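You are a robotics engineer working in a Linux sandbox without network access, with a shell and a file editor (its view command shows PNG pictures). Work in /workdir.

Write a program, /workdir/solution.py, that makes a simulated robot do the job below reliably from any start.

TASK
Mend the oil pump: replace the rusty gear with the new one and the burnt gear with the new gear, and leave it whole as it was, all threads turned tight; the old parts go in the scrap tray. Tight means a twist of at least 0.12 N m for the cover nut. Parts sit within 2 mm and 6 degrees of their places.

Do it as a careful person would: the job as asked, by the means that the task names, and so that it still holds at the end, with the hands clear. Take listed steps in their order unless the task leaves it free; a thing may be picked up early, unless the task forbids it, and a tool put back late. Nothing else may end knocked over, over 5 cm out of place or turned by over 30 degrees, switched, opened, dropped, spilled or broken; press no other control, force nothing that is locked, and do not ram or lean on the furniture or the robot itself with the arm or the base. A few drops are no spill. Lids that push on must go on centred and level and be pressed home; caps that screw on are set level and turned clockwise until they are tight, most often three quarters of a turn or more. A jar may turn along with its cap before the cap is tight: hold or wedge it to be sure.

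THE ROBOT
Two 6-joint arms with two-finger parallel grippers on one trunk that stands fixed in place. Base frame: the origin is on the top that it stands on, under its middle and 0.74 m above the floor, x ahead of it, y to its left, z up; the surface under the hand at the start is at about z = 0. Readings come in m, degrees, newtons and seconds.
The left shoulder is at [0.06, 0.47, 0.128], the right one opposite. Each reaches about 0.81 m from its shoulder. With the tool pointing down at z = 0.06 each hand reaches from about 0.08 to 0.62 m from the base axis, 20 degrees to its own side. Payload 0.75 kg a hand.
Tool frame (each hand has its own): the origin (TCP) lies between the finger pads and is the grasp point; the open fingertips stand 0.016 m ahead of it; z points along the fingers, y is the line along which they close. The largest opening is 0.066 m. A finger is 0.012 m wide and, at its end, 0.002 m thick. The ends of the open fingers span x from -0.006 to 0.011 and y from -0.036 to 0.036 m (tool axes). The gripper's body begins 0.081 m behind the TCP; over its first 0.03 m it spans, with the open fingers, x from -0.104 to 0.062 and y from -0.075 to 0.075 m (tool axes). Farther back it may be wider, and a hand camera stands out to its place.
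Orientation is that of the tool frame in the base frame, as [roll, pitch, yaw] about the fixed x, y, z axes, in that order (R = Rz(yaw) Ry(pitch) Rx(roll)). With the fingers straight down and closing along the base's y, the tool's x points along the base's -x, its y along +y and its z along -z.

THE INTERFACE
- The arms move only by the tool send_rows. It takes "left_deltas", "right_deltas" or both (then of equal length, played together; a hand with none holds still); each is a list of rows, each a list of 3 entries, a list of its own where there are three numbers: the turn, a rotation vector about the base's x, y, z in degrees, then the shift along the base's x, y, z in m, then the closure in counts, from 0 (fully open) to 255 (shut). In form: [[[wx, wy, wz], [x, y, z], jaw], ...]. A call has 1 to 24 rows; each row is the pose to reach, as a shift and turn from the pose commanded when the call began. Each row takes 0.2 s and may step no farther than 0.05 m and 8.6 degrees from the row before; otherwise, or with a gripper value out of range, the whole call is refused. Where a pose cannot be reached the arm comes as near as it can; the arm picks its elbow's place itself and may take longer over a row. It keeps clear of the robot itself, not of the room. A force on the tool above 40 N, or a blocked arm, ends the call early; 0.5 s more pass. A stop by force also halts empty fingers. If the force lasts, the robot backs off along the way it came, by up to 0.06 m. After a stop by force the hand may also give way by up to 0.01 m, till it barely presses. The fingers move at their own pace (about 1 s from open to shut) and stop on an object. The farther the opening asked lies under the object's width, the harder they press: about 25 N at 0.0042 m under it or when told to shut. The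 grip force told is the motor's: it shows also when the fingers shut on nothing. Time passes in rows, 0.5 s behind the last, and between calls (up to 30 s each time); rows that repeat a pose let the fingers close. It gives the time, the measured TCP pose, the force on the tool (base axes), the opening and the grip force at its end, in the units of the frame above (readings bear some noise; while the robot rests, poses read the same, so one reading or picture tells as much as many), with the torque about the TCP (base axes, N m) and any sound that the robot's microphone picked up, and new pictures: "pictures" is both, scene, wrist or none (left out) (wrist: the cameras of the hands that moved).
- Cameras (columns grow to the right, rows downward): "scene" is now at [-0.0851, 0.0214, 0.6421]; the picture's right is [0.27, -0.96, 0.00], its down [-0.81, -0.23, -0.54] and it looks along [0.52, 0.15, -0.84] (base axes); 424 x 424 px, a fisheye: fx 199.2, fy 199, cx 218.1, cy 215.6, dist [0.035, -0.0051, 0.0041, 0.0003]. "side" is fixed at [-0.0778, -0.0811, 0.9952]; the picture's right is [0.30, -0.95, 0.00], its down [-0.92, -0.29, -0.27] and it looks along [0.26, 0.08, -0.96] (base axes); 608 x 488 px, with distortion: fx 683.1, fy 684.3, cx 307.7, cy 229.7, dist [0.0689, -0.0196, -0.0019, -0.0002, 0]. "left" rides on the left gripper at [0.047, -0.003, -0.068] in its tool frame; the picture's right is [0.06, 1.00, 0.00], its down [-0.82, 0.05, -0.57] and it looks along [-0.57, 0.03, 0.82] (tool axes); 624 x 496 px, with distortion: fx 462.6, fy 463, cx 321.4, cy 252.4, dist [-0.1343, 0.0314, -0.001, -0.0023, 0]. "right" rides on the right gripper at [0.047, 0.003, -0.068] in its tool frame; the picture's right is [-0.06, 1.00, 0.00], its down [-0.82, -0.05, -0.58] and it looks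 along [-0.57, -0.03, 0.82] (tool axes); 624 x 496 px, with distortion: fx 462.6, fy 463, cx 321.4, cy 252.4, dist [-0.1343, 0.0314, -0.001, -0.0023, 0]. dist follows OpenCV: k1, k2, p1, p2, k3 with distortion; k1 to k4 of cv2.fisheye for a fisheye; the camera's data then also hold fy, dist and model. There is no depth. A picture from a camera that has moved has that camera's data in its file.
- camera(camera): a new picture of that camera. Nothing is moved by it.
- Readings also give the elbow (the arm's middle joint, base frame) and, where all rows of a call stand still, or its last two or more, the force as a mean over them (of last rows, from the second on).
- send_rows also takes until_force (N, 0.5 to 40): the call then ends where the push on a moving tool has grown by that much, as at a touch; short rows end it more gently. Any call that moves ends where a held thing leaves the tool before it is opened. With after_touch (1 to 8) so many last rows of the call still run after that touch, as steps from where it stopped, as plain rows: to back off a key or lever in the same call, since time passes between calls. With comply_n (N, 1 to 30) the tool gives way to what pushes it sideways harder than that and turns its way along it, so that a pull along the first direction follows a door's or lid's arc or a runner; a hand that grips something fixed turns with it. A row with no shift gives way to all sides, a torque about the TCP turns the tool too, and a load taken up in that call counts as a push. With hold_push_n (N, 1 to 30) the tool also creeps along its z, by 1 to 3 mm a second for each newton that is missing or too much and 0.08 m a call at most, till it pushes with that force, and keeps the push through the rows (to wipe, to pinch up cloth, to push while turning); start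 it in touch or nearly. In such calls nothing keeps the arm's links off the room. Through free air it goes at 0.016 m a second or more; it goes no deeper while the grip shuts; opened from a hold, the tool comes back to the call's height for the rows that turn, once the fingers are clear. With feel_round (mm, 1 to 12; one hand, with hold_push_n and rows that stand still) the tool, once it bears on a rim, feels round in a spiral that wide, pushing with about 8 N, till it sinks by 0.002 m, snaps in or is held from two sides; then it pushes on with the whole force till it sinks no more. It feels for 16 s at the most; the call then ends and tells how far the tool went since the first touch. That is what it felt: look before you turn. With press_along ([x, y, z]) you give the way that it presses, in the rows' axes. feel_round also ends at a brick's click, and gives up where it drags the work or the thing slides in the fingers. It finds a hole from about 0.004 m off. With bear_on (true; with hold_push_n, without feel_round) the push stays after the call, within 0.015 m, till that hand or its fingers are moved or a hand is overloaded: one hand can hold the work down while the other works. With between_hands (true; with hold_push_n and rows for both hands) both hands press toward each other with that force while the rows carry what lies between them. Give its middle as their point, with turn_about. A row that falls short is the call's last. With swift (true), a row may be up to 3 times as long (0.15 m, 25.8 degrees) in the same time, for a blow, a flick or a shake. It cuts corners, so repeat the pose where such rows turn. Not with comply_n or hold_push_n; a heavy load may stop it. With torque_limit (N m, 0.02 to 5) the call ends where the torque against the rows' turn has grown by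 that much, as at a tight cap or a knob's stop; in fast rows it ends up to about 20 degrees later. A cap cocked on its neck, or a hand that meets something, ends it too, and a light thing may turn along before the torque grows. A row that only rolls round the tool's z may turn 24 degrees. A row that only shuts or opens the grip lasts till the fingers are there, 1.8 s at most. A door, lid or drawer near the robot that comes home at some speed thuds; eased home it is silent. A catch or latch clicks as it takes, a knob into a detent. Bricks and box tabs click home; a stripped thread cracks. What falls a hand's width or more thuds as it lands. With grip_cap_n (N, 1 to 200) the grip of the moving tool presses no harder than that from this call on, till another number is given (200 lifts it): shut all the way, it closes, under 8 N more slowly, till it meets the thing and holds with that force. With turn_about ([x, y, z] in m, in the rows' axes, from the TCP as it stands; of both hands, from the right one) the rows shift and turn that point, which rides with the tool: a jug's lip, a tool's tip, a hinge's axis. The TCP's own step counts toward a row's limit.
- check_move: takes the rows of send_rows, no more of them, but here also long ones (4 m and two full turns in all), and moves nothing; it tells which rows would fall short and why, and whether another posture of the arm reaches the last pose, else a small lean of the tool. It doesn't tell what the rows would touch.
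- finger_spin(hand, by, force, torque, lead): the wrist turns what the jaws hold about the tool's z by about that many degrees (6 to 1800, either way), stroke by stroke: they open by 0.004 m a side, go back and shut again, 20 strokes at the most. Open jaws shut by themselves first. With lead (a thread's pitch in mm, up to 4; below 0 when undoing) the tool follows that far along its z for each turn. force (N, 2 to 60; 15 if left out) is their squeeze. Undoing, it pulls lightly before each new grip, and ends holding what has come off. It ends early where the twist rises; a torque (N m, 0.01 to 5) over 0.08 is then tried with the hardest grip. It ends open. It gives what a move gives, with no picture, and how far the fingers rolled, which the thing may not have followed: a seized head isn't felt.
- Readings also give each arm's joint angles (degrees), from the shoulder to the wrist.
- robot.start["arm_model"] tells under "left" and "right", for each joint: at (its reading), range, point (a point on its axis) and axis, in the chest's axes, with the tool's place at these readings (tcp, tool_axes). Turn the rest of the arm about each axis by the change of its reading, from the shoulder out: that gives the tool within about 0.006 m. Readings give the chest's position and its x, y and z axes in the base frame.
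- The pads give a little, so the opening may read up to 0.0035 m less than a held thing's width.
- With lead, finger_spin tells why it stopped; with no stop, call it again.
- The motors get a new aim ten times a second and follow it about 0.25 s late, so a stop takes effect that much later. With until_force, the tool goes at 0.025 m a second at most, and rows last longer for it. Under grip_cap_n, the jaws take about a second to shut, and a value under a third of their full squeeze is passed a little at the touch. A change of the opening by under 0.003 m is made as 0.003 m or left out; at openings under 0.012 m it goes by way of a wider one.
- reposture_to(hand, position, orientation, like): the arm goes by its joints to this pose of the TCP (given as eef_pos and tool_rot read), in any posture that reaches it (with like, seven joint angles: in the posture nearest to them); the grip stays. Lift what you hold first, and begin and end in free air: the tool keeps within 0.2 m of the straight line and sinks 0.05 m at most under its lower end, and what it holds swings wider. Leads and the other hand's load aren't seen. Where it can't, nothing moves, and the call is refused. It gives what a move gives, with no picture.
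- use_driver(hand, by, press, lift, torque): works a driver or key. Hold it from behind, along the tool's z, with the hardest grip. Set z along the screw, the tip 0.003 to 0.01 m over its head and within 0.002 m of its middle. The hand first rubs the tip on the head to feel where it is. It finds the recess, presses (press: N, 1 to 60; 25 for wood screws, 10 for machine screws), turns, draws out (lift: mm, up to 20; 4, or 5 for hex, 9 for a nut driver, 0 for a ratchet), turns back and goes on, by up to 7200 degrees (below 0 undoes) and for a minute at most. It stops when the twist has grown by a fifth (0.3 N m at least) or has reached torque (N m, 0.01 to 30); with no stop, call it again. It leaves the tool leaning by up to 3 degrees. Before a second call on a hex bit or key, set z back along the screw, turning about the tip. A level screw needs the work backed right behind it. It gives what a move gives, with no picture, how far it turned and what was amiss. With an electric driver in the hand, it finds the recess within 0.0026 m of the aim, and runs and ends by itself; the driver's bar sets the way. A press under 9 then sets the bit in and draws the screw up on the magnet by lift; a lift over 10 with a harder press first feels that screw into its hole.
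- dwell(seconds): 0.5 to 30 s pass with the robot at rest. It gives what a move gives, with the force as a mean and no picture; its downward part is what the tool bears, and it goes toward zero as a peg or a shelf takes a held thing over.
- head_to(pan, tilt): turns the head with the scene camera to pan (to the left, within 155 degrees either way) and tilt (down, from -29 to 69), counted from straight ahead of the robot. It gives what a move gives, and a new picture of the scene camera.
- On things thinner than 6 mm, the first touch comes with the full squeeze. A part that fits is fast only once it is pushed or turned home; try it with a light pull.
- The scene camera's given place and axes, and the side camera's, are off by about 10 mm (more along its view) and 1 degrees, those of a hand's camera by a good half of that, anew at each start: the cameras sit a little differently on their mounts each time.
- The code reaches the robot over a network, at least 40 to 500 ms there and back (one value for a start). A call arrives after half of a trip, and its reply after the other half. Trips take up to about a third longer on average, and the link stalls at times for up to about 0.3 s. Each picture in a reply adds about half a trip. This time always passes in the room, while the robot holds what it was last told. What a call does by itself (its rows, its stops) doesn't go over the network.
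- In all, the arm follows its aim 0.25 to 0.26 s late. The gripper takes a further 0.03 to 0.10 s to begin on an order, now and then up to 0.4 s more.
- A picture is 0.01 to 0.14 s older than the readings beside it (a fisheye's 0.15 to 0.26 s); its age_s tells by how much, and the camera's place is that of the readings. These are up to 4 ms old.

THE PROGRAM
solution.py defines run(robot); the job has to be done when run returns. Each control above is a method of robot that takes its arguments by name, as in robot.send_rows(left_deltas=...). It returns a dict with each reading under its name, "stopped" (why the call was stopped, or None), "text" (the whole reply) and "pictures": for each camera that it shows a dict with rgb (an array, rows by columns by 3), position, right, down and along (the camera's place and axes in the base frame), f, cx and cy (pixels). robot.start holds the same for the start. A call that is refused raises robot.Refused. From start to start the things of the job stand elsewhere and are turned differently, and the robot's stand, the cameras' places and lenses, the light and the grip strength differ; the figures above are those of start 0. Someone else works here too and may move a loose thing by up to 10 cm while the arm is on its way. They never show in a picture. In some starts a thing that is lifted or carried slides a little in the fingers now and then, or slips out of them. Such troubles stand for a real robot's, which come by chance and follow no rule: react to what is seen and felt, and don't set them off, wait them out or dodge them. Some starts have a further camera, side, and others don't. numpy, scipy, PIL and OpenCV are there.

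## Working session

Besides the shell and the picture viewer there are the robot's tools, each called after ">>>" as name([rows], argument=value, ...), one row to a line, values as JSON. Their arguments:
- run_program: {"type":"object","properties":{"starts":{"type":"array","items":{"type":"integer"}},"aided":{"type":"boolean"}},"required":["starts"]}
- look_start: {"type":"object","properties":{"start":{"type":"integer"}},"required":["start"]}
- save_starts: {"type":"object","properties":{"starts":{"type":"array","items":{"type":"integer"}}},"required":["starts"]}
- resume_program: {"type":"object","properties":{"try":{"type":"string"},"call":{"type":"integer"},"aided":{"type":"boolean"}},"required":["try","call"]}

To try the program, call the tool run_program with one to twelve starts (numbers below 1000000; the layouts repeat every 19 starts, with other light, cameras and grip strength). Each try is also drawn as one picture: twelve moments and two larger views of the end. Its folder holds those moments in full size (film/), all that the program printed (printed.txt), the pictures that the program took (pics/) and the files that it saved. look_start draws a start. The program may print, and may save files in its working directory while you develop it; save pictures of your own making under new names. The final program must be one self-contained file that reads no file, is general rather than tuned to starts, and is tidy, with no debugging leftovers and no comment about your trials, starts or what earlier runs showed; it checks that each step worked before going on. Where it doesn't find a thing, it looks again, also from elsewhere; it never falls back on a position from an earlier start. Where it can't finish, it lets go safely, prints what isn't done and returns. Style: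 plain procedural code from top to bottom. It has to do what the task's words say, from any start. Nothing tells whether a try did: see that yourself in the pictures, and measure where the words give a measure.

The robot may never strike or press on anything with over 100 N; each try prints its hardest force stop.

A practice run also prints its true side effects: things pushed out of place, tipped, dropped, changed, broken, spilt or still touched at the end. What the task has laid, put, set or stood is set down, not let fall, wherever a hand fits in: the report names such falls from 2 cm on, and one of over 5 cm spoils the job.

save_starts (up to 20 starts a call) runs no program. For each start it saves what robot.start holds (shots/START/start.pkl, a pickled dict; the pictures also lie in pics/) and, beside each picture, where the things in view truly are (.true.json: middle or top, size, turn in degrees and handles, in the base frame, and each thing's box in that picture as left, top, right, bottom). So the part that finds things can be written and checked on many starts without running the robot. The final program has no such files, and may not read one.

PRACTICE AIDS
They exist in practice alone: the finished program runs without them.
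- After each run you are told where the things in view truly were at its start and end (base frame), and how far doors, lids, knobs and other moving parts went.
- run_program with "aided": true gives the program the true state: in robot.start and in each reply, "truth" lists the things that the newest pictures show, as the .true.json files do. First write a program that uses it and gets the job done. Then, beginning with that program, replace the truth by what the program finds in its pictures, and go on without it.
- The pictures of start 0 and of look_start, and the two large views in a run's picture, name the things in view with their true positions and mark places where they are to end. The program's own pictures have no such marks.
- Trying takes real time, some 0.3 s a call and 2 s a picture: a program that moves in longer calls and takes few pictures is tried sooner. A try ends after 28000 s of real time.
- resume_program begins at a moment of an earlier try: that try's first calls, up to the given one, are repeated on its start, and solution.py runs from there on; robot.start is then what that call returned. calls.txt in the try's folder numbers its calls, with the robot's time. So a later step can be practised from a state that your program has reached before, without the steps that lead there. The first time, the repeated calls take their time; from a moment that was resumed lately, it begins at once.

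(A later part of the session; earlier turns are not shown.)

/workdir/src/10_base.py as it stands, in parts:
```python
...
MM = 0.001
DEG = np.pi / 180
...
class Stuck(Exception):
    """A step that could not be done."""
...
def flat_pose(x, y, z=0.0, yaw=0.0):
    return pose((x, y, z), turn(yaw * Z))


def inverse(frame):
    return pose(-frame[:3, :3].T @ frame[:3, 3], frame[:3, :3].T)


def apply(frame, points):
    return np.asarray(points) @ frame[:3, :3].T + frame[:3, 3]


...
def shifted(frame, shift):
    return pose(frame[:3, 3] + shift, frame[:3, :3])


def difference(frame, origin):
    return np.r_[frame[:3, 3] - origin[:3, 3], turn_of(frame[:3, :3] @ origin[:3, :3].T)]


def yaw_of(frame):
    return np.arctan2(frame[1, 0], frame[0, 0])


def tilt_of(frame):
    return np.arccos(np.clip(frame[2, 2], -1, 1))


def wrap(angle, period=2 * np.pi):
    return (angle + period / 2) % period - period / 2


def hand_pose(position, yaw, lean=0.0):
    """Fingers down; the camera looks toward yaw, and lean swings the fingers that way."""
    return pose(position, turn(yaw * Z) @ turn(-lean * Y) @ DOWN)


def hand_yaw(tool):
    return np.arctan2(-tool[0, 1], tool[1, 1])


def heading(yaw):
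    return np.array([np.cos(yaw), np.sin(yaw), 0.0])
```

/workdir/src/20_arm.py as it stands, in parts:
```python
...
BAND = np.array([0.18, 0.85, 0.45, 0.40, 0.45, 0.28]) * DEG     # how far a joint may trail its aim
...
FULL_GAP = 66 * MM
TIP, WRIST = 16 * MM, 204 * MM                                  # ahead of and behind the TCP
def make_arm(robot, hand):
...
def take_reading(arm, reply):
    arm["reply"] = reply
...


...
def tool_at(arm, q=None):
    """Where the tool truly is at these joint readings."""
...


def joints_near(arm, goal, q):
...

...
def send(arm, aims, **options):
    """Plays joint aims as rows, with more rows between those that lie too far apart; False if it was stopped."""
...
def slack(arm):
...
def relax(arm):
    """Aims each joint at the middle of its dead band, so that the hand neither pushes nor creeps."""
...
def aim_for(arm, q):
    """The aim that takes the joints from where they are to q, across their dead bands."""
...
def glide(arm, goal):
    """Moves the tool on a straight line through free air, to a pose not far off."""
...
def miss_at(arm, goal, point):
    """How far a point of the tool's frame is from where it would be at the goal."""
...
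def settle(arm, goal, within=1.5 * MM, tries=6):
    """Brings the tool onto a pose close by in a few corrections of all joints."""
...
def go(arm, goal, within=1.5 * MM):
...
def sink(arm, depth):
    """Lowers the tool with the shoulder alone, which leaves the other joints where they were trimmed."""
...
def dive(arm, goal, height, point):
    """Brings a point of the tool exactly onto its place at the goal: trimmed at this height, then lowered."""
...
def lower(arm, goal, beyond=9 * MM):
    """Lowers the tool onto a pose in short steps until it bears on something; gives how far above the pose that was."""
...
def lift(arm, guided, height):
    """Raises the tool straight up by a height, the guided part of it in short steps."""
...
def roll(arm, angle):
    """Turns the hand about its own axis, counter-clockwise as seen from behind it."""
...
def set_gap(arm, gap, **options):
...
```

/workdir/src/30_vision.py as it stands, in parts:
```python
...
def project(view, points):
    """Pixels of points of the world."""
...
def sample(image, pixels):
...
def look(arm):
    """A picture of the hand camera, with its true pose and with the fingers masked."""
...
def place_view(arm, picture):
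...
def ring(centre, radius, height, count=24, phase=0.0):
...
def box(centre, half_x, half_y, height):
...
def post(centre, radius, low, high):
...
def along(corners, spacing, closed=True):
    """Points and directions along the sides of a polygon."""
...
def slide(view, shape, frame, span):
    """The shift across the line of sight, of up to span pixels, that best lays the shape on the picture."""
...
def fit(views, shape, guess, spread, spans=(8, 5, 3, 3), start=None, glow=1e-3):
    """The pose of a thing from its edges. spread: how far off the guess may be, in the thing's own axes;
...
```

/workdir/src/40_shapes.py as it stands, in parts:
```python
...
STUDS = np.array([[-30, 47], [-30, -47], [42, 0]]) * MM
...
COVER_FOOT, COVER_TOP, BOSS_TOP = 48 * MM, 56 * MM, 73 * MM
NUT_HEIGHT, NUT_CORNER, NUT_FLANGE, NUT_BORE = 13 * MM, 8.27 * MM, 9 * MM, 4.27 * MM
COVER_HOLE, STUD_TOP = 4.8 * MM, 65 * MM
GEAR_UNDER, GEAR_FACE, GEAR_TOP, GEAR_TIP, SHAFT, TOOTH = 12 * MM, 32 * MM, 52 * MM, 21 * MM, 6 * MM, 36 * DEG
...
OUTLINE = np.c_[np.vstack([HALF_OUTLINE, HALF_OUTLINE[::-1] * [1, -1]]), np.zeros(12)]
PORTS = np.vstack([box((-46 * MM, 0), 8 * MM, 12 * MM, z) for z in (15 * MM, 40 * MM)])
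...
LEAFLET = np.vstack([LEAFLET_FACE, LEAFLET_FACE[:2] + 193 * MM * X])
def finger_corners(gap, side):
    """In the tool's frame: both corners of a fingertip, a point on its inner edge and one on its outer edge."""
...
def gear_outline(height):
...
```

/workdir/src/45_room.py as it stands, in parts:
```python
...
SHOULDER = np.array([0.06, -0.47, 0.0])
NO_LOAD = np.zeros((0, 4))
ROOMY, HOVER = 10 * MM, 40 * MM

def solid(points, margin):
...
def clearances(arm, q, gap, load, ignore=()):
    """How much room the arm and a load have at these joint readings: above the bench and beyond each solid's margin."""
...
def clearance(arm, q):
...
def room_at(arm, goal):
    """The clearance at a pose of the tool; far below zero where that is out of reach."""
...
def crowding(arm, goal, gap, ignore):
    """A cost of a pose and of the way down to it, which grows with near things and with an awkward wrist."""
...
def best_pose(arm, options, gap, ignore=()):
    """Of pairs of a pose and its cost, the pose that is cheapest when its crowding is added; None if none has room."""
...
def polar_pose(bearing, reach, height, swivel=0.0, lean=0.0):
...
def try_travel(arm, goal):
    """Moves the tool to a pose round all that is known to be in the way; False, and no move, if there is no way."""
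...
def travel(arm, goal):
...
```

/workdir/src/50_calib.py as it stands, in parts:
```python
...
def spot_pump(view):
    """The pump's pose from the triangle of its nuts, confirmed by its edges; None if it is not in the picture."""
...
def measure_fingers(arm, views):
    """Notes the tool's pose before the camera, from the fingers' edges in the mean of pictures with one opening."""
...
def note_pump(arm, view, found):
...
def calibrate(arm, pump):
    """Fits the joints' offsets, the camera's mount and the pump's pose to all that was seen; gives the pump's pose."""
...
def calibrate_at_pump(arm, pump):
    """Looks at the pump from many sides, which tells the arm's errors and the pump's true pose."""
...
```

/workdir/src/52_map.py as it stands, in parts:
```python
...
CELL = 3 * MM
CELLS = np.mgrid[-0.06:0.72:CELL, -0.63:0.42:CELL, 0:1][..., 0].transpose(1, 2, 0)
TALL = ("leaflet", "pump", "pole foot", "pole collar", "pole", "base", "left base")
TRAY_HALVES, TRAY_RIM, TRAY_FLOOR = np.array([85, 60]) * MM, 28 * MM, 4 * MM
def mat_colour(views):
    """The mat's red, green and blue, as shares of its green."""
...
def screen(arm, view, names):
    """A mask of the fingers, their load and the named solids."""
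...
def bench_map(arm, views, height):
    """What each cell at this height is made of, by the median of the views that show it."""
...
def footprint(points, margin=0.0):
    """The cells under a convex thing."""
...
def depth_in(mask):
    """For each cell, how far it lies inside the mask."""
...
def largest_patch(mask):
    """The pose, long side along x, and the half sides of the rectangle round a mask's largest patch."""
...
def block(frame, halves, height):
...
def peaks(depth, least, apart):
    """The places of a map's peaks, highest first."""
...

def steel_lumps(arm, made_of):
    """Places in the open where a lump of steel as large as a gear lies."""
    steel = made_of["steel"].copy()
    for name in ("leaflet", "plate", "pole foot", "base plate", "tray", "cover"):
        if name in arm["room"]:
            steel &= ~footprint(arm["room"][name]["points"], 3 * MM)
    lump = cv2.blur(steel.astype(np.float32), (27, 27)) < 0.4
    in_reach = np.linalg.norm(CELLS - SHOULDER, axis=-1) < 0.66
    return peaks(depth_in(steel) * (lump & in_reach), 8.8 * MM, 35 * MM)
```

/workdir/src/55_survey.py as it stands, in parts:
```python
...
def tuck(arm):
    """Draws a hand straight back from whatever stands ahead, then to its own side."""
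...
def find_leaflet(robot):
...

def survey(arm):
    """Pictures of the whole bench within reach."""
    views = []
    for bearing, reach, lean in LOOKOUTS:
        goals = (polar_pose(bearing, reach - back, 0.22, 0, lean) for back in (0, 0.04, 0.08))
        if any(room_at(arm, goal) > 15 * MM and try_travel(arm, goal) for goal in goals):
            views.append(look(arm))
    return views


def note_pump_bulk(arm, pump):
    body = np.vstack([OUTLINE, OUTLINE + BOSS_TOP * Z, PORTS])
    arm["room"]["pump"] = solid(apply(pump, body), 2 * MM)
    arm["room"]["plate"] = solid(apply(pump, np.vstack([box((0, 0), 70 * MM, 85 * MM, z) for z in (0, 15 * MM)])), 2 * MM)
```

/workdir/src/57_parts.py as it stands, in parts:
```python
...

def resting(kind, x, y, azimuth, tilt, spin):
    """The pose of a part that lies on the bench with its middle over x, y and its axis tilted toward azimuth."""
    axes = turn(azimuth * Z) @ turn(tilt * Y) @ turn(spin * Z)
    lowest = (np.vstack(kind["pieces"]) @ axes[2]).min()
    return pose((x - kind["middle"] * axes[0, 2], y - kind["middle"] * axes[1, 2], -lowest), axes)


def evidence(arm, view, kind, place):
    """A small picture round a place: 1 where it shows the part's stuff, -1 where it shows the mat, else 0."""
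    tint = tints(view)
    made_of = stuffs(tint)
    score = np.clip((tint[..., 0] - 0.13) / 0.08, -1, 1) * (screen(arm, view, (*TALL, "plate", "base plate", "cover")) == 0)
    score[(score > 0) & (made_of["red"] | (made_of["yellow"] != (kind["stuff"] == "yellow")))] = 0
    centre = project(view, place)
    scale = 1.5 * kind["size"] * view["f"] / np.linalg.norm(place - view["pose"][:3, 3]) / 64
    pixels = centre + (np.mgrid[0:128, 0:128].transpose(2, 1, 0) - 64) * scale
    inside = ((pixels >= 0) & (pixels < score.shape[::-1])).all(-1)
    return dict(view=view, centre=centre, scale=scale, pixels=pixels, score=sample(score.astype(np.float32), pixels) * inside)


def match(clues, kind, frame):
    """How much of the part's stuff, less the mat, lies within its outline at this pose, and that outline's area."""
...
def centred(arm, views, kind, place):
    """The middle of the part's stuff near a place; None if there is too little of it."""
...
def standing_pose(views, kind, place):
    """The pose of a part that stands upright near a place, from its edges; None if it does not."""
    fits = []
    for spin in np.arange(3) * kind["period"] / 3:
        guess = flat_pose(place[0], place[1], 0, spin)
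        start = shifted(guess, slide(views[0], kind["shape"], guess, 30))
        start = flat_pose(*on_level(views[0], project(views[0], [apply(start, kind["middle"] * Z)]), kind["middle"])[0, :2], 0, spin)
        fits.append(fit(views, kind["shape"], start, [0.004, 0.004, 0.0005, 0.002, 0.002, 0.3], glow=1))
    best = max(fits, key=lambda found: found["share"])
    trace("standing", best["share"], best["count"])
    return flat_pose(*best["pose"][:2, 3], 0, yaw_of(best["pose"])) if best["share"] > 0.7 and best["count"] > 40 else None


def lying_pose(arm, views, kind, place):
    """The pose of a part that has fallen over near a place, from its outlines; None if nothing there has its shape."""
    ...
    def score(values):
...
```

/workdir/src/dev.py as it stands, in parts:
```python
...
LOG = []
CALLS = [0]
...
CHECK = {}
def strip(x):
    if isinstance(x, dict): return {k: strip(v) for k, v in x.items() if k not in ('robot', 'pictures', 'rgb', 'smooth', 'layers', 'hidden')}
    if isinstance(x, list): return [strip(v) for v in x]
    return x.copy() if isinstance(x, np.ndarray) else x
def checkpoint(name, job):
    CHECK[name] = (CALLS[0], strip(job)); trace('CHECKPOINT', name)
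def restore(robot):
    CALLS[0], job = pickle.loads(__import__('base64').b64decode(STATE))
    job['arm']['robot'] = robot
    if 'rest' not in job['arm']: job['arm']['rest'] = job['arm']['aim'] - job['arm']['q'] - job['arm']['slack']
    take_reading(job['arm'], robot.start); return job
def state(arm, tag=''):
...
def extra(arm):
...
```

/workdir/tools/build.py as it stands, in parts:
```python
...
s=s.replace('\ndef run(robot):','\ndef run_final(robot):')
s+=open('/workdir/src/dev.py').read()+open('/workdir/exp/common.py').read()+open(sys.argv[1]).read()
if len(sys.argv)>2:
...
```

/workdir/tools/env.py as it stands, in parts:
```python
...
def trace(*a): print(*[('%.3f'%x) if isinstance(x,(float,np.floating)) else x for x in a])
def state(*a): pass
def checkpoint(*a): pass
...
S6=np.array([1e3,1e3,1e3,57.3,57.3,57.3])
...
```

View /workdir/tmp/a.png

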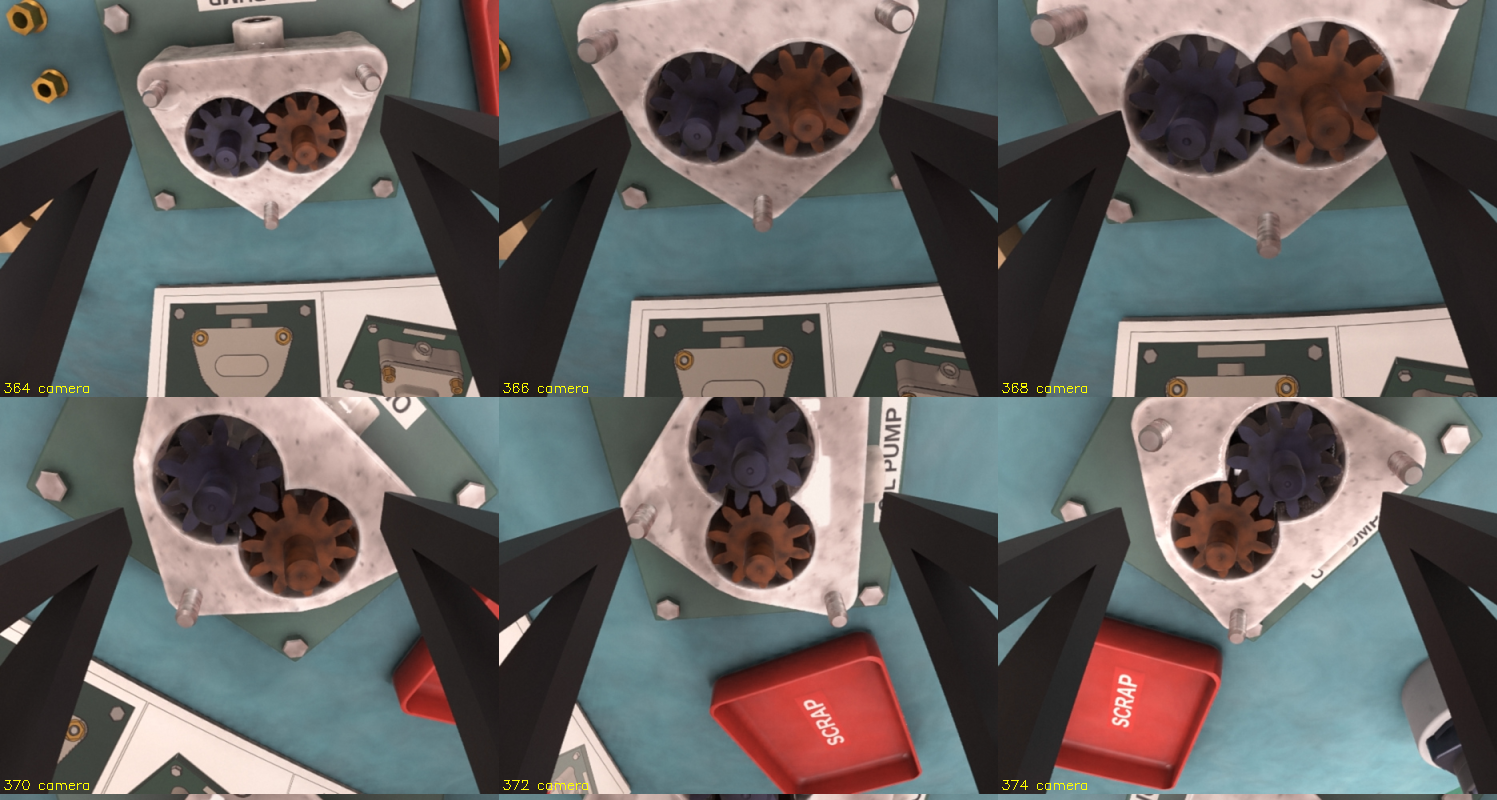

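```bash
cd /workdir && python3 - <<'E'
def sub(f,a,b):
    s=open(f).read(); assert s.count(a)==1,(f,a,s.count(a)); open(f,'w').write(s.replace(a,b))
# ---- map
s=open('src/52_map.py').read()
a=s.index('def steel_lumps')
s=s[:a]+'''def lumps(arm, made_of, kind, ignore=()):
    """Places within reach, and off the known things, where a lump like a part of this kind lies."""
    stuff = np.any([made_of[name] for name in kind["stuffs"]], 0)
    for name, thing in arm["room"].items():
        if name not in ignore:
            stuff &= ~footprint(thing["points"], 3 * MM)
    span = np.hypot(*np.mgrid[-40:41, -40:41]) * CELL / kind["size"]
    surround = ((span > 1.1) & (span < 1.5)).astype(np.float32)
    alone = cv2.filter2D(stuff.astype(np.float32), -1, surround / surround.sum()) < 0.2
    in_reach = np.linalg.norm(CELLS - SHOULDER, axis=-1) < 0.66
    return peaks(depth_in(stuff) * (alone & in_reach), 0.275 * kind["size"], 1.1 * kind["size"])


'''
s=s.replace('"pump", "pole foot"','"pump", "pole foot"')
open('src/52_map.py','w').write(s)
s=open('src/55_survey.py').read()
a=s.index('def note_pump_bulk')
s=s[:a]+'''def note_pump_bulk(arm, pump, top):
    body = np.vstack([OUTLINE, OUTLINE + top * Z, PORTS])
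    arm["room"]["pump"] = solid(apply(pump, body), 1 * MM)
    arm["room"]["plate"] = solid(apply(pump, np.vstack([box((0, 0), 70 * MM, 85 * MM, z) for z in (0, 15 * MM)])), 2 * MM)
    for index, stud in enumerate(STUDS):
        arm["room"][f"stud {index + 1}"] = solid(apply(pump, post(stud, 4 * MM, COVER_FOOT, STUD_TOP)), 1 * MM)


def find_pump(arm):
    """Looks over the bench until it sees the pump; gives the pump's pose and the pictures."""
    views = []
    for height in (0.22, 0.18):
        views += survey(arm, height)
        if not arm["finger_sights"] and measure_fingers(arm, views):
            arm["mount"] = inverse(arm["finger_sights"][-1]["pose"])
        sights = [(view, spot_pump(place_view(arm, view))) for view in views]
        sights = [(view, found) for view, found in sights if found is not None]
        trace("sights", len(views), [(round(s[1]["share"], 2), s[1]["count"]) for s in sights])
        if sights and arm["finger_sights"]:
            for view, found in sights:
                note_pump(arm, place_view(arm, view), found)
            return calibrate(arm, sights[0][1]["pose"]), views
    raise Stuck("the pump is not to be found")


def note_leaflet(arm, leaflet, views):
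    """Corrects the leaflet's pose by the hand camera's pictures, so that the arm may go nearer to it."""
    views = [dict(view, hidden=screen(arm, view, ("pump", "pole"))) for view in views]
    found = fit(views, leaflet_shape, leaflet, [0.02, 0.02, 1e-4, 1e-4, 1e-4, 0.05], (60, 40, 25, 15, 8, 5, 3))
    trace("leaflet fit", found["share"], found["count"], difference(found["pose"], leaflet) * S6)
    if found["count"] > 40:
        arm["room"]["leaflet"] = solid(apply(found["pose"], LEAFLET), 10 * MM)


def note_bench(job, views):
    """Notes where the mat is free, and the rack and the loose gears as things to keep clear of."""
    arm = job["arm"]
    for name in ("rack", *job["lumps"]):
        arm["room"].pop(name, None)
    made_of = bench_map(arm, views, GEAR["middle"])
    job["free"] = cv2.morphologyEx(made_of["mat"].astype(np.uint8), cv2.MORPH_CLOSE, np.ones((3, 3))) > 0
    rack, halves = largest_patch(made_of["yellow"] & (CELLS[..., 1] > -0.56))
    if 15 * MM < halves[1] < 50 * MM and halves[0] < 100 * MM:
        arm["room"]["rack"] = solid(block(rack, halves, 20 * MM), 2 * MM)
    job["lumps"] = {f"lump {index}": place for index, place in enumerate(lumps(arm, made_of, GEAR))}
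    for name, place in job["lumps"].items():
        arm["room"][name] = solid(post(place, 26 * MM, 0, GEAR_TOP), 4 * MM)
    trace("bench: rack", None if rack is None else rack[:2, 3] * 1e3, halves * 1e3, "lumps", np.array(list(job["lumps"].values())) * 1e3)


def note_tray(job, views):
    """Finds the tray in these pictures, or else in further ones."""
    arm = job["arm"]
    further = [(bearing, reach, lean) for bearing in (78, 88, 68, 58, 98) for reach, lean in ((0.48, 5), (0.52, 22))]
    while True:
        tray, halves = largest_patch(bench_map(arm, views, 0.6 * TRAY_RIM)["red"]) if views else (None, np.zeros(2))
        trace("tray", None if tray is None else tray[:2, 3] * 1e3, halves * 1e3, len(views))
        if (np.abs(halves - TRAY_HALVES - 4 * MM) < 11 * MM).all():
            job["tray"], arm["room"]["tray"] = tray, solid(block(tray, TRAY_HALVES, TRAY_RIM), 3 * MM)
            return
        if not further:
            raise Stuck("the scrap tray is not to be found")
        bearing, reach, lean = further.pop(0)
        if try_travel(arm, polar_pose(bearing, reach, 0.2, 0, lean)):
            views = [*views, look(arm)]


'''
s=s.replace('def survey(arm):','def survey(arm, height):').replace('reach - back, 0.22, 0, lean','reach - back, height, 0, lean')
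open('src/55_survey.py','w').write(s)

s=open('src/57_parts.py').read()
a=s.index('def resting')
s='''# ---------------------------------------------------------------- the kinds of parts, and how a loose part lies
# pieces: convex pieces of the body; middle: height of its middle; size: radius of a ball round it;
# rests: the tilts at which it can lie; stuffs: what it looks made of; period: the turn after which it looks the same;
# hold, pad: the height on its axis and the point of the tool that meet in a grip; yaws, leans: of the hand in that grip;
# width: the opening that is read in that grip; opening: the opening before it; balls: its bulk as a load

GEAR = dict(shape=gear_shape, middle=22 * MM, size=32 * MM, rests=(39, 90, 128), stuffs=("steel",), period=TOOTH,
            pieces=[*np.concatenate([gear_outline(z).reshape(10, 8, 3) for z in (GEAR_UNDER, GEAR_FACE)], 1),
                    post((0, 0), 13.5 * MM, GEAR_UNDER, GEAR_FACE), post((0, 0), SHAFT, 0.4 * MM, GEAR_TOP - 0.4 * MM)],
            hold=45 * MM, pad=np.array([2.5, 0, 8]) * MM, yaws=range(0, 360, 20), leans=(0, -12, 12, -24, 24),
            width=10.9 * MM, opening=28 * MM, balls=np.array([[0, 0, 22, 23.5]]) * MM)
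OLD_GEAR = dict(GEAR, stuffs=("steel", "yellow"))
NUT = dict(shape=nut_shape, middle=6 * MM, size=12 * MM, rests=(94, 180), stuffs=("yellow",), period=60 * DEG,
           pieces=[post((0, 0), NUT_FLANGE, 0, 2 * MM), np.vstack([ring((0, 0), NUT_CORNER, z, 6) for z in (0, NUT_HEIGHT)])],
           hold=9 * MM, pad=np.array([0, 0, 12]) * MM, yaws=range(0, 360, 60), leans=(0,),
           width=13.2 * MM, opening=25 * MM, balls=np.array([[0, 0, 6, 10]]) * MM)
COVER = dict(shape=cover_shape, middle=8 * MM, size=66 * MM, rests=(160, 180), stuffs=("steel",), period=360 * DEG,
             pieces=[np.vstack([OUTLINE, OUTLINE + (COVER_TOP - COVER_FOOT) * Z]),
                     np.vstack([box((0, 0), 11 * MM, 29 * MM, z) for z in (0, BOSS_TOP - COVER_FOOT)])],
             hold=15 * MM, pad=np.array([0, 0, 12]) * MM, yaws=(90, -90), leans=(0, -12, 12),
             width=21.5 * MM, opening=40 * MM, balls=np.c_[along(0.87 * OUTLINE, 15 * MM)[0] + 4 * MM * Z, np.full(20, 10 * MM)])


'''+s[a:]
open('src/57_parts.py','w').write(s)
sub('src/57_parts.py','''    score[(score > 0) & (made_of["red"] | (made_of["yellow"] != (kind["stuff"] == "yellow")))] = 0
''','''    for name in {"red", "steel", "yellow"} - set(kind["stuffs"]):
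        score[(score > 0) & made_of[name]] = 0
''')
sub('src/57_parts.py','''(*TALL, "plate", "base plate", "cover")''','''{*TALL, "plate", "base plate"}''')
sub('src/57_parts.py','''    for spin in np.arange(3) * kind["period"] / 3:
''','''    for spin in np.linspace(0, kind["period"], max(3, round(kind["period"] / (15 * DEG))), endpoint=False):
''')
E
cat > src/60_handle.py <<'E'
# ---------------------------------------------------------------- finding, gripping and setting down parts

def make_part(arm, name, kind, seat=None):
    """A part; with a seat, one that is fitted to the pump there."""
    part = dict(name=name, kind=kind, pose=None, held=None, fitted=seat is not None)
    if seat is not None:
        note_part(arm, part, seat)
    return part


def note_part(arm, part, frame):
    part["pose"] = frame
    arm["room"][part["name"]] = solid(apply(frame, np.vstack(part["kind"]["pieces"])), 1 * MM)


def middle_of(part):
    return apply(part["pose"], part["kind"]["middle"] * Z)


def upright(part):
    return tilt_of(part["pose"]) < 10 * DEG


def look_round(arm, place, size, yaws, count=2):
    """Close pictures of a thing, with the hand turned from the arm's bearing by the first of these yaws that it can take."""
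    views, bearing = [], np.arctan2(*(place - SHOULDER)[1::-1])
    set_gap(arm, FULL_GAP if clearances(arm, arm["q"], FULL_GAP, NO_LOAD).min() > 0 else arm["gap"])
    for height, yaw in itertools.product((0.055 + size, 0.1 + size), bearing + np.radians(yaws)):
        for lean in (0, -15 * DEG, 15 * DEG):
            goal = hand_pose(place + height * Z - (0.45 * size + height * np.tan(lean)) * heading(yaw), yaw, lean)
            if len(views) < count and room_at(arm, goal) > 5 * MM and try_travel(arm, goal):
                views.append(look(arm))
                break
    return views


def inspect(arm, kind, place):
    """The pose of a part of this kind that stands or lies near a place; None if there is none."""
    place = np.r_[place[:2], kind["middle"]]
    for _ in range(2):
        views = look_round(arm, place, kind["size"], (0, -70, 70, -35, 35, 130, -130))
        aimed, place = place, centred(arm, views, kind, place) if views else None
        if place is None:
            return None
        if np.linalg.norm(place - aimed) < 15 * MM:
            break
    frame = standing_pose(views, kind, place)
    if frame is None:
        frame = lying_pose(arm, views, kind, place)
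    if frame is not None and tilt_of(frame) > 10 * DEG:
        across = np.degrees(np.arctan2(frame[1, 2], frame[0, 2]) - np.arctan2(*(place - SHOULDER)[1::-1]))
        views += look_round(arm, place, kind["size"], [across + angle for angle in (90, -90, 55, -125, 125, -55)])
        frame = lying_pose(arm, views, kind, place)
    return frame


def likely_places(job, part):
    """Where to look for a part: where it was last, and then wherever fresh pictures of the bench show its like."""
    arm = job["arm"]
    yield from list(job["lumps"].values()) if part["pose"] is None else [middle_of(part)]
    for height in (0.22, 0.18):
        arm["room"].pop(part["name"], None)
        views = survey(arm, height)
        note_bench(job, views)
        made_of = bench_map(arm, views, part["kind"]["middle"])
        places = lumps(arm, made_of, part["kind"], job["lumps"])
        trace("search", part["name"], np.array(places) * 1e3)
        yield from places if part["pose"] is None else sorted(places, key=lambda place: np.linalg.norm(place - middle_of(part)))


def locate(job, part):
    arm = job["arm"]
    for place in likely_places(job, part):
        frame = inspect(arm, part["kind"], place)
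        if frame is not None:
            note_part(arm, part, frame)
            for name in [name for name, lump in job["lumps"].items() if np.linalg.norm(lump - middle_of(part)) < part["kind"]["size"] + 10 * MM]:
                del job["lumps"][name], arm["room"][name]
            audit(job, part, "located")
            return
    raise Stuck(f"the {part['name']} is not to be found")


def grip_pose(frame, height, pad, yaw, lean):
    """The tool's pose with a point of its pads on a part's axis at this height."""
    tool = hand_pose(apply(frame, height * Z), yaw, lean)
    return shifted(tool, -tool[:3, :3] @ pad)


def upright_grips(part):
    kind, frame = part["kind"], part["pose"]
    return [(grip_pose(frame, kind["hold"], kind["pad"], yaw_of(frame) + yaw * DEG, lean * DEG), (lean / 14) ** 2)
            for yaw in kind["yaws"] for lean in kind["leans"]]


def lying_grips(part):
    """Grips on either end of a lying gear's shaft; they cost the more, the less they let the hand right it."""
    frame, options = part["pose"], []
    finger = along(finger_corners(GEAR["width"], 1)[[3, 0, 1, 2]], 2 * MM, closed=False)[0]
    for height, way, lean in itertools.product((44 * MM, 3.5 * MM), (1, -1), np.arange(-50, 51, 10) * DEG):
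        yaw = np.arctan2(way * frame[1, 2], way * frame[0, 2])
        goal = grip_pose(frame, height, np.array([3.5, 0, 11]) * MM, yaw, lean)
        local = apply(inverse(frame) @ goal, finger)
        on_teeth = (np.abs(local[:, 2] - GEAR["middle"]) < 11.5 * MM) & (np.hypot(*local[:, :2].T) < GEAR_TIP + 1.5 * MM)
        least = tilt_of(frame) + way * lean - MOST_LEAN
        if not on_teeth.any():
            options.append((goal, 6 * sum(rest * DEG < least - 4 * DEG for rest in (0, *GEAR["rests"])) + 3 * lean ** 2))
    return options


def shut_on(arm, part):
    """Shuts the fingers, and checks by their opening that they have the part."""
    set_gap(arm, 0)
    if abs(arm["gap"] - part["kind"]["width"]) > 2.2 * MM:
        gap = arm["gap"]
        set_gap(arm, part["kind"]["opening"])
        raise Stuck(f"the fingers shut to {gap / MM:.1f} mm instead of on the {part['name']}")


def note_held(job, part, frame):
    arm, balls = job["arm"], part["kind"]["balls"]
    part["held"], part["fitted"], job["holding"] = inverse(tool_at(arm)) @ frame, False, part
    arm["load"] = np.c_[apply(part["held"], balls[:, :3]), balls[:, 3]]
    arm["room"].pop(part["name"], None)


def still_there(arm, part):
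    """Whether a picture shows a loose part where it is noted; an upright one is measured anew."""
    kind, view = part["kind"], look(arm)
    if upright(part):
        start = shifted(part["pose"], slide(view, kind["shape"], part["pose"], 16))
        found = fit([view], kind["shape"], part["pose"], [0.003, 0.003, 0.001, 0.002, 0.002, 0.1], start=start, glow=1)
        trace("hover", part["name"], found["share"], found["count"], difference(found["pose"], part["pose"]) * S6)
        if found["share"] > 0.6:
            note_part(arm, part, found["pose"])
        return found["share"] > 0.6
    total, area = match([evidence(arm, view, kind, middle_of(part))], kind, part["pose"])
    trace("hover", part["name"], total / max(area, 1))
    return total > 0.3 * area


def take(job, part, options):
    """Grips a part in the best of these ways, and lifts it."""
    arm, kind = job["arm"], part["kind"]
    goal = best_pose(arm, options, kind["opening"], [part["name"]])
    if goal is None:
        raise Stuck(f"there is no room to grip the {part['name']}")
    grip = inverse(part["pose"]) @ goal
    set_gap(arm, kind["opening"])
    travel(arm, shifted(goal, HOVER * Z))
    if not part["fitted"] and not still_there(arm, part):
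        raise Stuck(f"the {part['name']} has moved")
    goal = part["pose"] @ grip
    go(arm, shifted(goal, 18 * MM * Z), 1 * MM)
    go(arm, goal, 0.8 * MM)
    relax(arm)
    shut_on(arm, part)
    state(arm, "gripped " + part["name"])
    guided, off_centre = 44 * MM if part["fitted"] else 0, apply(inverse(tool_at(arm)), middle_of(part))[1]
    note_held(job, part, shifted(part["pose"], -off_centre * tool_at(arm)[:3, 1]))
    lift(arm, guided, guided + 30 * MM)
    check_hold(job)


def check_hold(job):
    if job["arm"]["gap"] < job["holding"]["kind"]["width"] - 4 * MM:
        raise Stuck(f"the {job['holding']['name']} slipped out of the fingers")


def measure_hold(job):
    """Measures how the held part sits in the fingers."""
    arm, part = job["arm"], job["holding"]
    view = look(arm)
    check_hold(job)
    guess, shape = view["tool"] @ part["held"], part["kind"]["shape"]
    fits = [fit([view], shape, guess, [0.002] * 3 + [0.04, 0.04, 0.1], (10, 6, 4, 3, 3), start, glow=1)
            for start in (guess, shifted(guess, slide(view, shape, guess, 30)))]
    found = max(fits, key=lambda entry: entry["count"])
    trace("hold", part["name"], found["share"], found["count"], difference(inverse(view["tool"]) @ found["pose"], part["held"]) * S6)
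    if found["share"] > 0.55:
        note_held(job, part, found["pose"])
    audit(job, part, "held")
    return found["share"] > 0.55


def release(job):
    arm, part = job["arm"], job["holding"]
    relax(arm)
    job["holding"], arm["load"] = None, NO_LOAD
    note_part(arm, part, tool_at(arm) @ part["held"])
    set_gap(arm, part["kind"]["opening"])


def resting_tool(part, spot, yaw, lean):
    """The tool's pose at which the held part touches down with its middle over a spot."""
    tool = hand_pose(np.zeros(3), yaw, lean)
    frame = tool @ part["held"]
    lowest = apply(frame, np.vstack(part["kind"]["pieces"]))[:, 2].min()
    return shifted(tool, spot - np.r_[apply(frame, part["kind"]["middle"] * Z)[:2], lowest])


def free_spots(job, radius):
    """Places on the mat with this much room round them, the handiest first."""
    free = job["free"].copy()
    for thing in job["arm"]["room"].values():
        free &= ~footprint(thing["points"])
    depth, reach = depth_in(free), np.linalg.norm(CELLS - SHOULDER, axis=-1)
    cost = np.linalg.norm(CELLS - job["pump"][:3, 3], axis=-1) - 5 * np.minimum(depth - radius, 25 * MM)
    cost += 3 * np.maximum(np.abs(reach - 0.34) - 0.1, 0)
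    cost[(depth < radius) | (reach > 0.55)] = np.inf
    for _ in range(12):
        if np.isfinite(cost.min()):
            spot = CELLS.reshape(-1, 3)[cost.argmin()]
            cost[np.linalg.norm(CELLS - spot, axis=-1) < 35 * MM] = np.inf
            yield spot


def set_down(job, tilts=(0,)):
    """Sets the held part on a free place of the mat, at the first of these tilts that the hand can give it."""
    arm, part = job["arm"], job["holding"]
    slant = np.arctan2(-part["held"][0, 2], -part["held"][2, 2])
    for tilt in np.radians(tilts):
        lean = slant - np.sign(slant) * tilt
        for spot in free_spots(job, part["kind"]["size"] + 4 * MM) if abs(lean) < MOST_LEAN + 8 * DEG else ():
            options = [(resting_tool(part, spot, yaw * DEG, lean), 0.1 * abs(wrap(yaw * DEG - hand_yaw(tool_at(arm)))))
                       for yaw in range(0, 360, 20)]
            goal = best_pose(arm, options, part["kind"]["opening"])
            if goal is None or not try_travel(arm, shifted(goal, 25 * MM * Z)):
                continue
            check_hold(job)
            go(arm, shifted(goal, 8 * MM * Z))
            height = lower(arm, goal)
            trace("set down", part["name"], spot * 1e3, "tilt", tilt / DEG, "lean", lean / DEG, "height", height * 1e3)
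            if height < 6 * MM:
                release(job)
                glide(arm, shifted(tool_at(arm), HOVER * Z))
                return
            lift(arm, 0, 30 * MM)
    raise Stuck(f"there is no free place for the {part['name']}")


def pick_up(job, part):
    """Takes a loose part from the bench, and first stands it up if it has fallen over."""
    for _ in range(6):
        locate(job, part)
        if upright(part):
            return take(job, part, upright_grips(part))
        take(job, part, lying_grips(part))
        set_down(job, (0, *part["kind"]["rests"]))
    raise Stuck(f"the {part['name']} cannot be stood up")


E
cat > src/65_job.py <<'E'
# ---------------------------------------------------------------- the nuts

PITCH, NUT_FREE = 1.25 * MM, 63.7 * MM      # NUT_FREE: the height of a nut's foot when it sits loose on its stud
TIGHT = 1.4 * DEG                           # how much more the wrist trails its aim under 0.2 N m


def nut_strokes(arm, part, frame):
    """The grip on a nut on a stud at which its counter-clockwise strokes begin, and their angle."""
    for stroke in (120, 60):
        costs = {yaw: crowding(arm, grip_pose(frame, NUT["hold"], NUT["pad"], yaw_of(frame) + yaw * DEG, 0), NUT["opening"],
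                               (part["name"], "cover", "stud 1", "stud 2", "stud 3")) for yaw in range(0, 360, 15)}
        cost, first = min((max(costs[(yaw + step) % 360] for step in range(0, stroke + 1, 15)), yaw) for yaw in NUT["yaws"])
        if cost < np.inf:
            trace("strokes", part["name"], first, stroke, cost)
            return grip_pose(frame, NUT["hold"], NUT["pad"], yaw_of(frame) + first * DEG, 0), stroke * DEG
    raise Stuck(f"there is no room to turn the {part['name']}")


def comes_free(arm):
    """Whether a light pull lifts the gripped nut."""
    start = tool_at(arm)
    send(arm, [aim_for(arm, joints_near(arm, shifted(start, 6 * MM * Z), arm["q"]))] * 2)
    trace("pull", (tool_at(arm)[2, 3] - start[2, 3]) * 1e3)
    return tool_at(arm)[2, 3] - start[2, 3] > 3 * MM


def grip_anew(arm, nut, goal, angle):
    """Lets go of a nut on its stud, rolls back by the angle and grips it at the goal."""
    relax(arm)
    set_gap(arm, NUT["opening"])
    roll(arm, angle)
    for rise in (0, 2 * MM, -2 * MM):
        settle(arm, shifted(goal, rise * Z), 1.2 * MM)
        relax(arm)
        set_gap(arm, 0)
        if abs(arm["gap"] - NUT["width"]) < 2.2 * MM:
            return
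        trace("regrip gap", arm["gap"] * 1e3, miss_at(arm, goal, TIP * Z) * 1e3)
        set_gap(arm, NUT["opening"])
    raise Stuck(f"the fingers do not find the flats of the {nut['name']}")


def reach_nut(arm, begin):
    set_gap(arm, NUT["opening"])
    travel(arm, shifted(begin, HOVER * Z))
    dive(arm, begin, 12 * MM, TIP * Z)


def unscrew(job, nut):
    arm = job["arm"]
    begin, stroke = nut_strokes(arm, nut, nut["pose"])
    grip, back = inverse(nut["pose"]) @ begin, 0.0
    reach_nut(arm, begin)
    for count in range(int(10 * 360 * DEG / stroke)):
        grip_anew(arm, nut, nut["pose"] @ grip, back)
        roll(arm, stroke)
        back, nut["pose"][2, 3] = -stroke, min(nut["pose"][2, 3] + PITCH * stroke / (360 * DEG), NUT_FREE)
        if count < 2: state(arm, "stroke")
        if nut["pose"][2, 3] > NUT_FREE - 1.5 * MM and comes_free(arm):
            trace("free after", count + 1)
            note_held(job, nut, tool_at(arm) @ inverse(grip))
            lift(arm, 0, 30 * MM)
            return check_hold(job)
    raise Stuck(f"the {nut['name']} does not come off")


def start_nut(job, nut, seat):
    """Sets the held nut on its stud and turns it until the thread has caught."""
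    arm = job["arm"]
    loose = shifted(seat, (NUT_FREE - COVER_TOP) * Z)
    begin, stroke = nut_strokes(arm, nut, loose)
    end = hand_pose(begin[:3, 3], hand_yaw(begin) + stroke)
    for _ in range(4):
        travel(arm, shifted(end, 25 * MM * Z))
        measure_hold(job)
        dive(arm, shifted(end, loose[:3, 3] - apply(end, nut["held"][:3, 3])), 5 * MM, nut["held"][:3, 3])
        sink(arm, 4 * MM)
        audit(job, nut, "on stud")
        frame = tool_at(arm) @ nut["held"]
        roll(arm, -stroke)
        check_hold(job)
        if not comes_free(arm):
            release(job)
            nut["fitted"] = True
            return note_part(arm, nut, flat_pose(*loose[:3, 3], yaw_of(frame)))
        lift(arm, 0, 20 * MM)
    raise Stuck(f"the {nut['name']} does not catch its thread")


def twist(arm, stroke, step, easy):
    """Turns the gripped nut clockwise by a stroke, in steps; True if it stopped because the nut is tight."""
    gap = arm["gap"]
    for _ in range(round(stroke / step)):
        roll(arm, -step)
        lag = slack(arm)[5] - easy
        if lag > 0.4 * DEG: trace("   twist", lag / DEG, arm["gap"] * 1e3, arm["reply"]["right_moment"][2])
        if lag > TIGHT or lag > TIGHT / 2 and arm["gap"] > gap + 1 * MM:
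            return True
    return False


def tighten(job, nut):
    arm = job["arm"]
    begin, stroke = nut_strokes(arm, nut, nut["pose"])
    end = hand_pose(begin[:3, 3], hand_yaw(begin) + stroke)
    grip, back, lags = inverse(nut["pose"]) @ end, 0.0, []
    reach_nut(arm, end)
    for count in range(int(10 * 360 * DEG / stroke)):
        grip_anew(arm, nut, nut["pose"] @ grip, back)
        near = nut["pose"][2, 3] < COVER_TOP + 1.3 * MM
        if twist(arm, stroke, 4 * DEG if near else stroke, np.median(lags or [BAND[5]])):
            trace("tight after", count + 1, "easy", np.median(lags or [0]) / DEG)
            state(arm, "tight")
            break
        lags.append(slack(arm)[5])
        back, nut["pose"][2, 3] = stroke, max(nut["pose"][2, 3] - PITCH * stroke / (360 * DEG), COVER_TOP)
    else:
        raise Stuck(f"the {nut['name']} does not get tight")
    relax(arm)
    set_gap(arm, NUT["opening"])
    glide(arm, shifted(tool_at(arm), HOVER * Z))


# ---------------------------------------------------------------- the steps of the job

def take_off_nut(job, nut):
    if nut["fitted"]:
        unscrew(job, nut)
    put_aside(job, nut)


def take_off_cover(job, cover):
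    if cover["fitted"]:
        take(job, cover, upright_grips(cover))
    put_aside(job, cover)


def put_aside(job, part):
    if job["holding"] is part:
        set_down(job)
    else:
        locate(job, part)


def gear_in_seat(view, seat):
    """The pose of the gear in a seat, from the beat of colour round its teeth, and how red it is."""
    hub, teeth = (sample(view["smooth"], project(view, apply(seat, ring((0, 0), radius, GEAR_FACE, 120)))[None])[0]
                  for radius in (11 * MM, 18.5 * MM))
    colour = np.median(hub, 0)
    unlike = np.minimum(np.linalg.norm(teeth - colour, axis=1), 0.4 * np.linalg.norm(colour))
    spin = np.angle(-(unlike * np.exp(2j * np.pi * np.arange(120) / 12)).sum()) / 10
    return seat @ flat_pose(0, 0, 0, spin), colour[0] / colour[2]


def look_inside(job):
    """Notes the old gears in the open pump, the rusty one first."""
    arm, pump = job["arm"], job["pump"]
    views = look_round(arm, pump[:3, 3] + COVER_FOOT * Z, 30 * MM, (-60, 0, 60, -30, 30), 1)
    if not views:
        raise Stuck("there is no room to look into the pump")
    found = [gear_in_seat(views[0], pump @ flat_pose(0, side * GEAR_APART / 2, GEAR_FOOT)) for side in (1, -1)]
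    trace("inside", [(round(yaw_of(inverse(pump) @ frame) / DEG, 1), round(redness, 2)) for frame, redness in found])
    job["seats"] = [frame for frame, _ in sorted(found, key=lambda entry: -entry[1])]
    job["old"] = [make_part(arm, name, OLD_GEAR, seat) for name, seat in zip(("rusty gear", "burnt gear"), job["seats"])]


def scrap(job, gear, end):
    """Takes an old gear to one end (1 or -1) of the scrap tray."""
    arm = job["arm"]
    if gear["fitted"]:
        take(job, gear, upright_grips(gear))
    elif job["holding"] is not gear:
        pick_up(job, gear)
    options = []
    for along_tray, across, swivel, lean in itertools.product((36 * end, 20 * end, 0), (-12, 0, 12), (-20, 0, 20), (39, 48, 57)):
        spot = apply(job["tray"], [along_tray * MM, across * MM, TRAY_FLOOR])
        yaw = np.arctan2(*(spot - SHOULDER)[1::-1]) + swivel * DEG
        options.append((resting_tool(gear, spot, yaw, lean * DEG), (36 - abs(along_tray)) / 8 + abs(across) / 20 + (lean - 39) / 15))
    goal = best_pose(arm, options, GEAR["opening"], ["tray"])
    if goal is None:
        raise Stuck("the scrap tray is out of reach")
    travel(arm, shifted(goal, HOVER * Z))
    check_hold(job)
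    go(arm, shifted(goal, 10 * MM * Z))
    height = lower(arm, goal)
    trace("in tray", height * 1e3)
    release(job)
    glide(arm, shifted(tool_at(arm), HOVER * Z))


def insert(job, seats, depth):
    """Lowers the held part into one of these like seats, which it enters by this depth."""
    arm, part = job["arm"], job["holding"]
    for wiggle in (0, 4, -4, 0):
        options = [(seat @ inverse(part["held"]), 0.0) for seat in seats]
        goal = best_pose(arm, options, part["kind"]["opening"])
        if goal is None:
            raise Stuck(f"there is no room to fit the {part['name']}")
        seat = goal @ part["held"] @ flat_pose(0, 0, 0, wiggle * DEG if len(seats) > 1 else 0)
        measure_hold(job)
        travel(arm, shifted(seat @ inverse(part["held"]), (depth + 22 * MM) * Z))
        measure_hold(job)
        goal = seat @ inverse(part["held"])
        dive(arm, shifted(goal, (depth - 4 * MM) * Z), 8 * MM, apply(part["held"], 10 * MM * Z))
        height = lower(arm, goal)
        trace("inserted", part["name"], height * 1e3)
        check_hold(job)
        if height < 2.5 * MM:
            release(job)
            part["fitted"] = True
            note_part(arm, part, seat)
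            return glide(arm, shifted(tool_at(arm), HOVER * Z))
        lift(arm, depth - height, depth - height + 22 * MM)
    raise Stuck(f"the {part['name']} does not go in")


def fit_gear(job, gear, seat):
    if job["holding"] is not gear:
        pick_up(job, gear)
    insert(job, [seat @ flat_pose(0, 0, 0, k * TOOTH) for k in range(10)], 20 * MM)


def fit_cover(job, cover):
    if job["holding"] is not cover:
        pick_up(job, cover)
    insert(job, [job["pump"] @ flat_pose(0, 0, COVER_FOOT)], 20 * MM)


def fit_nut(job, nut, seat):
    if not nut["fitted"]:
        if job["holding"] is not nut:
            pick_up(job, nut)
        start_nut(job, nut, seat)
    tighten(job, nut)


def recover(job):
    """After a mishap: notes a part that has been lost, and brings the hand up into free air."""
    arm, part = job["arm"], job["holding"]
    relax(arm)
    if part is not None and arm["gap"] < part["kind"]["width"] - 4 * MM:
        below = apply(tool_at(arm) @ part["held"], part["kind"]["middle"] * Z)
        job["holding"], arm["load"] = None, NO_LOAD
        note_part(arm, part, flat_pose(*below[:2]))
    if job["holding"] is None:
        set_gap(arm, max(arm["gap"] + 8 * MM, NUT["opening"]))
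    if clearance(arm, arm["q"]) < ROOMY:
        glide(arm, shifted(tool_at(arm), HOVER * Z))


def persist(job, step, *details):
    """Does a step, and takes it up again after a mishap."""
    for attempt in range(5):
        try:
            if attempt:
                recover(job)
            return step(job, *details)
        except Stuck as trouble:
            print(f"Trouble: {trouble}.")
            trace("TROUBLE", job["arm"]["reply"]["stopped"]); extra(job["arm"])
    raise Stuck("five attempts failed")


def get_ready(robot):
    """Clears the view, finds the things on the bench and calibrates the right arm against the pump."""
    arm, left = make_arm(robot, "right"), make_arm(robot, "left")
    tuck(left)
    take_reading(arm, left["reply"])
    tuck(arm)
    leaflet = find_leaflet(robot)
    if leaflet is not None:
        arm["room"]["leaflet"] = solid(apply(leaflet, LEAFLET), 25 * MM)
    pump, views = find_pump(arm)
    arm["mat"] = mat_colour(views)
    note_pump_bulk(arm, pump, BOSS_TOP)
    pump, closer = calibrate_at_pump(arm, pump)
    note_pump_bulk(arm, pump, BOSS_TOP)
    views = [place_view(arm, view) for view in views + closer]
    job = dict(arm=arm, pump=pump, lumps={}, holding=None)
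    if leaflet is not None:
        note_leaflet(arm, leaflet, views)
    note_tray(job, views)
    note_bench(job, views)
    note_pump_bulk(arm, pump, COVER_FOOT)
    job["cover"] = make_part(arm, "cover", COVER, pump @ flat_pose(0, 0, COVER_FOOT))
    job["studs"] = [pump @ flat_pose(*stud, COVER_TOP) for stud in STUDS]
    job["nuts"] = [make_part(arm, f"nut {index + 1}", NUT, seat.copy()) for index, seat in enumerate(job["studs"])]
    job["new"] = [make_part(arm, f"new gear {index + 1}", GEAR) for index in range(2)]
    return job


def steps_of(job):
    for nut in job["nuts"]:
        yield take_off_nut, nut
    yield take_off_cover, job["cover"]
    yield look_inside,
    for index, end in enumerate((1, -1)):
        yield scrap, job["old"][index], end
        yield fit_gear, job["new"][index], job["seats"][index]
    yield fit_cover, job["cover"]
    for nut, seat in zip(job["nuts"], job["studs"]):
        yield fit_nut, nut, seat


def run(robot):
    job = get_ready(robot)
    for step in steps_of(job):
        persist(job, *step)
E
sed -i 's/^BOLTS = /GEAR_FOOT, GEAR_APART = 16 * MM, 36.4 * MM\nBOLTS = /' src/40_shapes.py
sed -i 's/^ROOMY, HOVER = 10 \* MM, 40 \* MM/ROOMY, HOVER, MOST_LEAN = 10 * MM, 40 * MM, 45 * DEG/' src/45_room.py
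cat >> src/dev.py <<'E'
def audit(job, part, tag):
    """truth minus estimate, in the program's frame"""
    arm = job['arm']; T = arm['reply'].get('truth')
    if not T or 'fix' not in job: return
    key = {'n': 'cover nut', 'c': 'pump cover', 'r': 'rusty gear', 'b': 'burnt gear'}[part['name'][0]] if not part['name'].startswith('new') else 'new gear'
    frame = tool_at(arm) @ part['held'] if job['holding'] is part else part['pose']
    mine = apply(frame, {'cover nut': [0, 0, .0065], 'pump cover': [.006, 0, .0125]}.get(key, [0, 0, .026]))
    C = [(apply(job['fix'], t['centre']), t) for t in T if t['name'] == key and 'centre' in t]
    if not C: return
    c, t = min(C, key=lambda e: np.linalg.norm(e[0] - mine))
    trace('  AUDIT', tag, part['name'], 'at', mine * 1e3, 'err', ((c - mine) * 1e3).round(1), 'tilt %.0f/%d' % (tilt_of(frame) / DEG, t['tilt']))
def note_truth(job):
    for e in LOG[:1] + LOG[1:][::-1]:
        c = [t for t in e.get('truth') or [] if t['name'] == 'pump cover' and 'centre' in t]
        if c: job['fix'] = job['pump'] @ inverse(flat_pose(c[0]['centre'][0] - .006, c[0]['centre'][1])); return
E
cat > exp/full.py <<'E'
def main(robot):
    if 'STATE' in globals(): job = restore(robot); first = job['next']
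    else: job = get_ready(robot); first = 0; note_truth(job)
    for k, step in enumerate(steps_of(job)):
        if k < first: continue
        job['next'] = k; checkpoint('s%d' % k, job); trace('=== STEP', k, step[0].__name__, 't', job['arm']['reply']['t'])
        persist(job, *step)
    tuck(job['arm']); trace('DONE')
E
python3 - <<'E'
s=open('/workdir/src/dev.py').read()
a=s.index('def strip'); b=s.index('def restore')
s=s[:a]+'''def checkpoint(name, job):
    arm = job['arm']; keep = {k: arm.pop(k) for k in ('robot', 'reply')}
    CHECK[name] = (CALLS[0], pickle.loads(pickle.dumps(job))); arm.update(keep)
'''+s[b:]
s=s.replace("    if 'rest' not in job['arm']: job['arm']['rest'] = job['arm']['aim'] - job['arm']['q'] - job['arm']['slack']\n","")
open('/workdir/src/dev.py','w').write(s)
E
echo "def audit(*a): pass" >> tools/env.py; python3 -c "
exec(open('/workdir/tools/env.py').read()); print(COVER['balls'].shape)"; python3 tools/build.py exp/full.py
```

```text
(20, 4)
```

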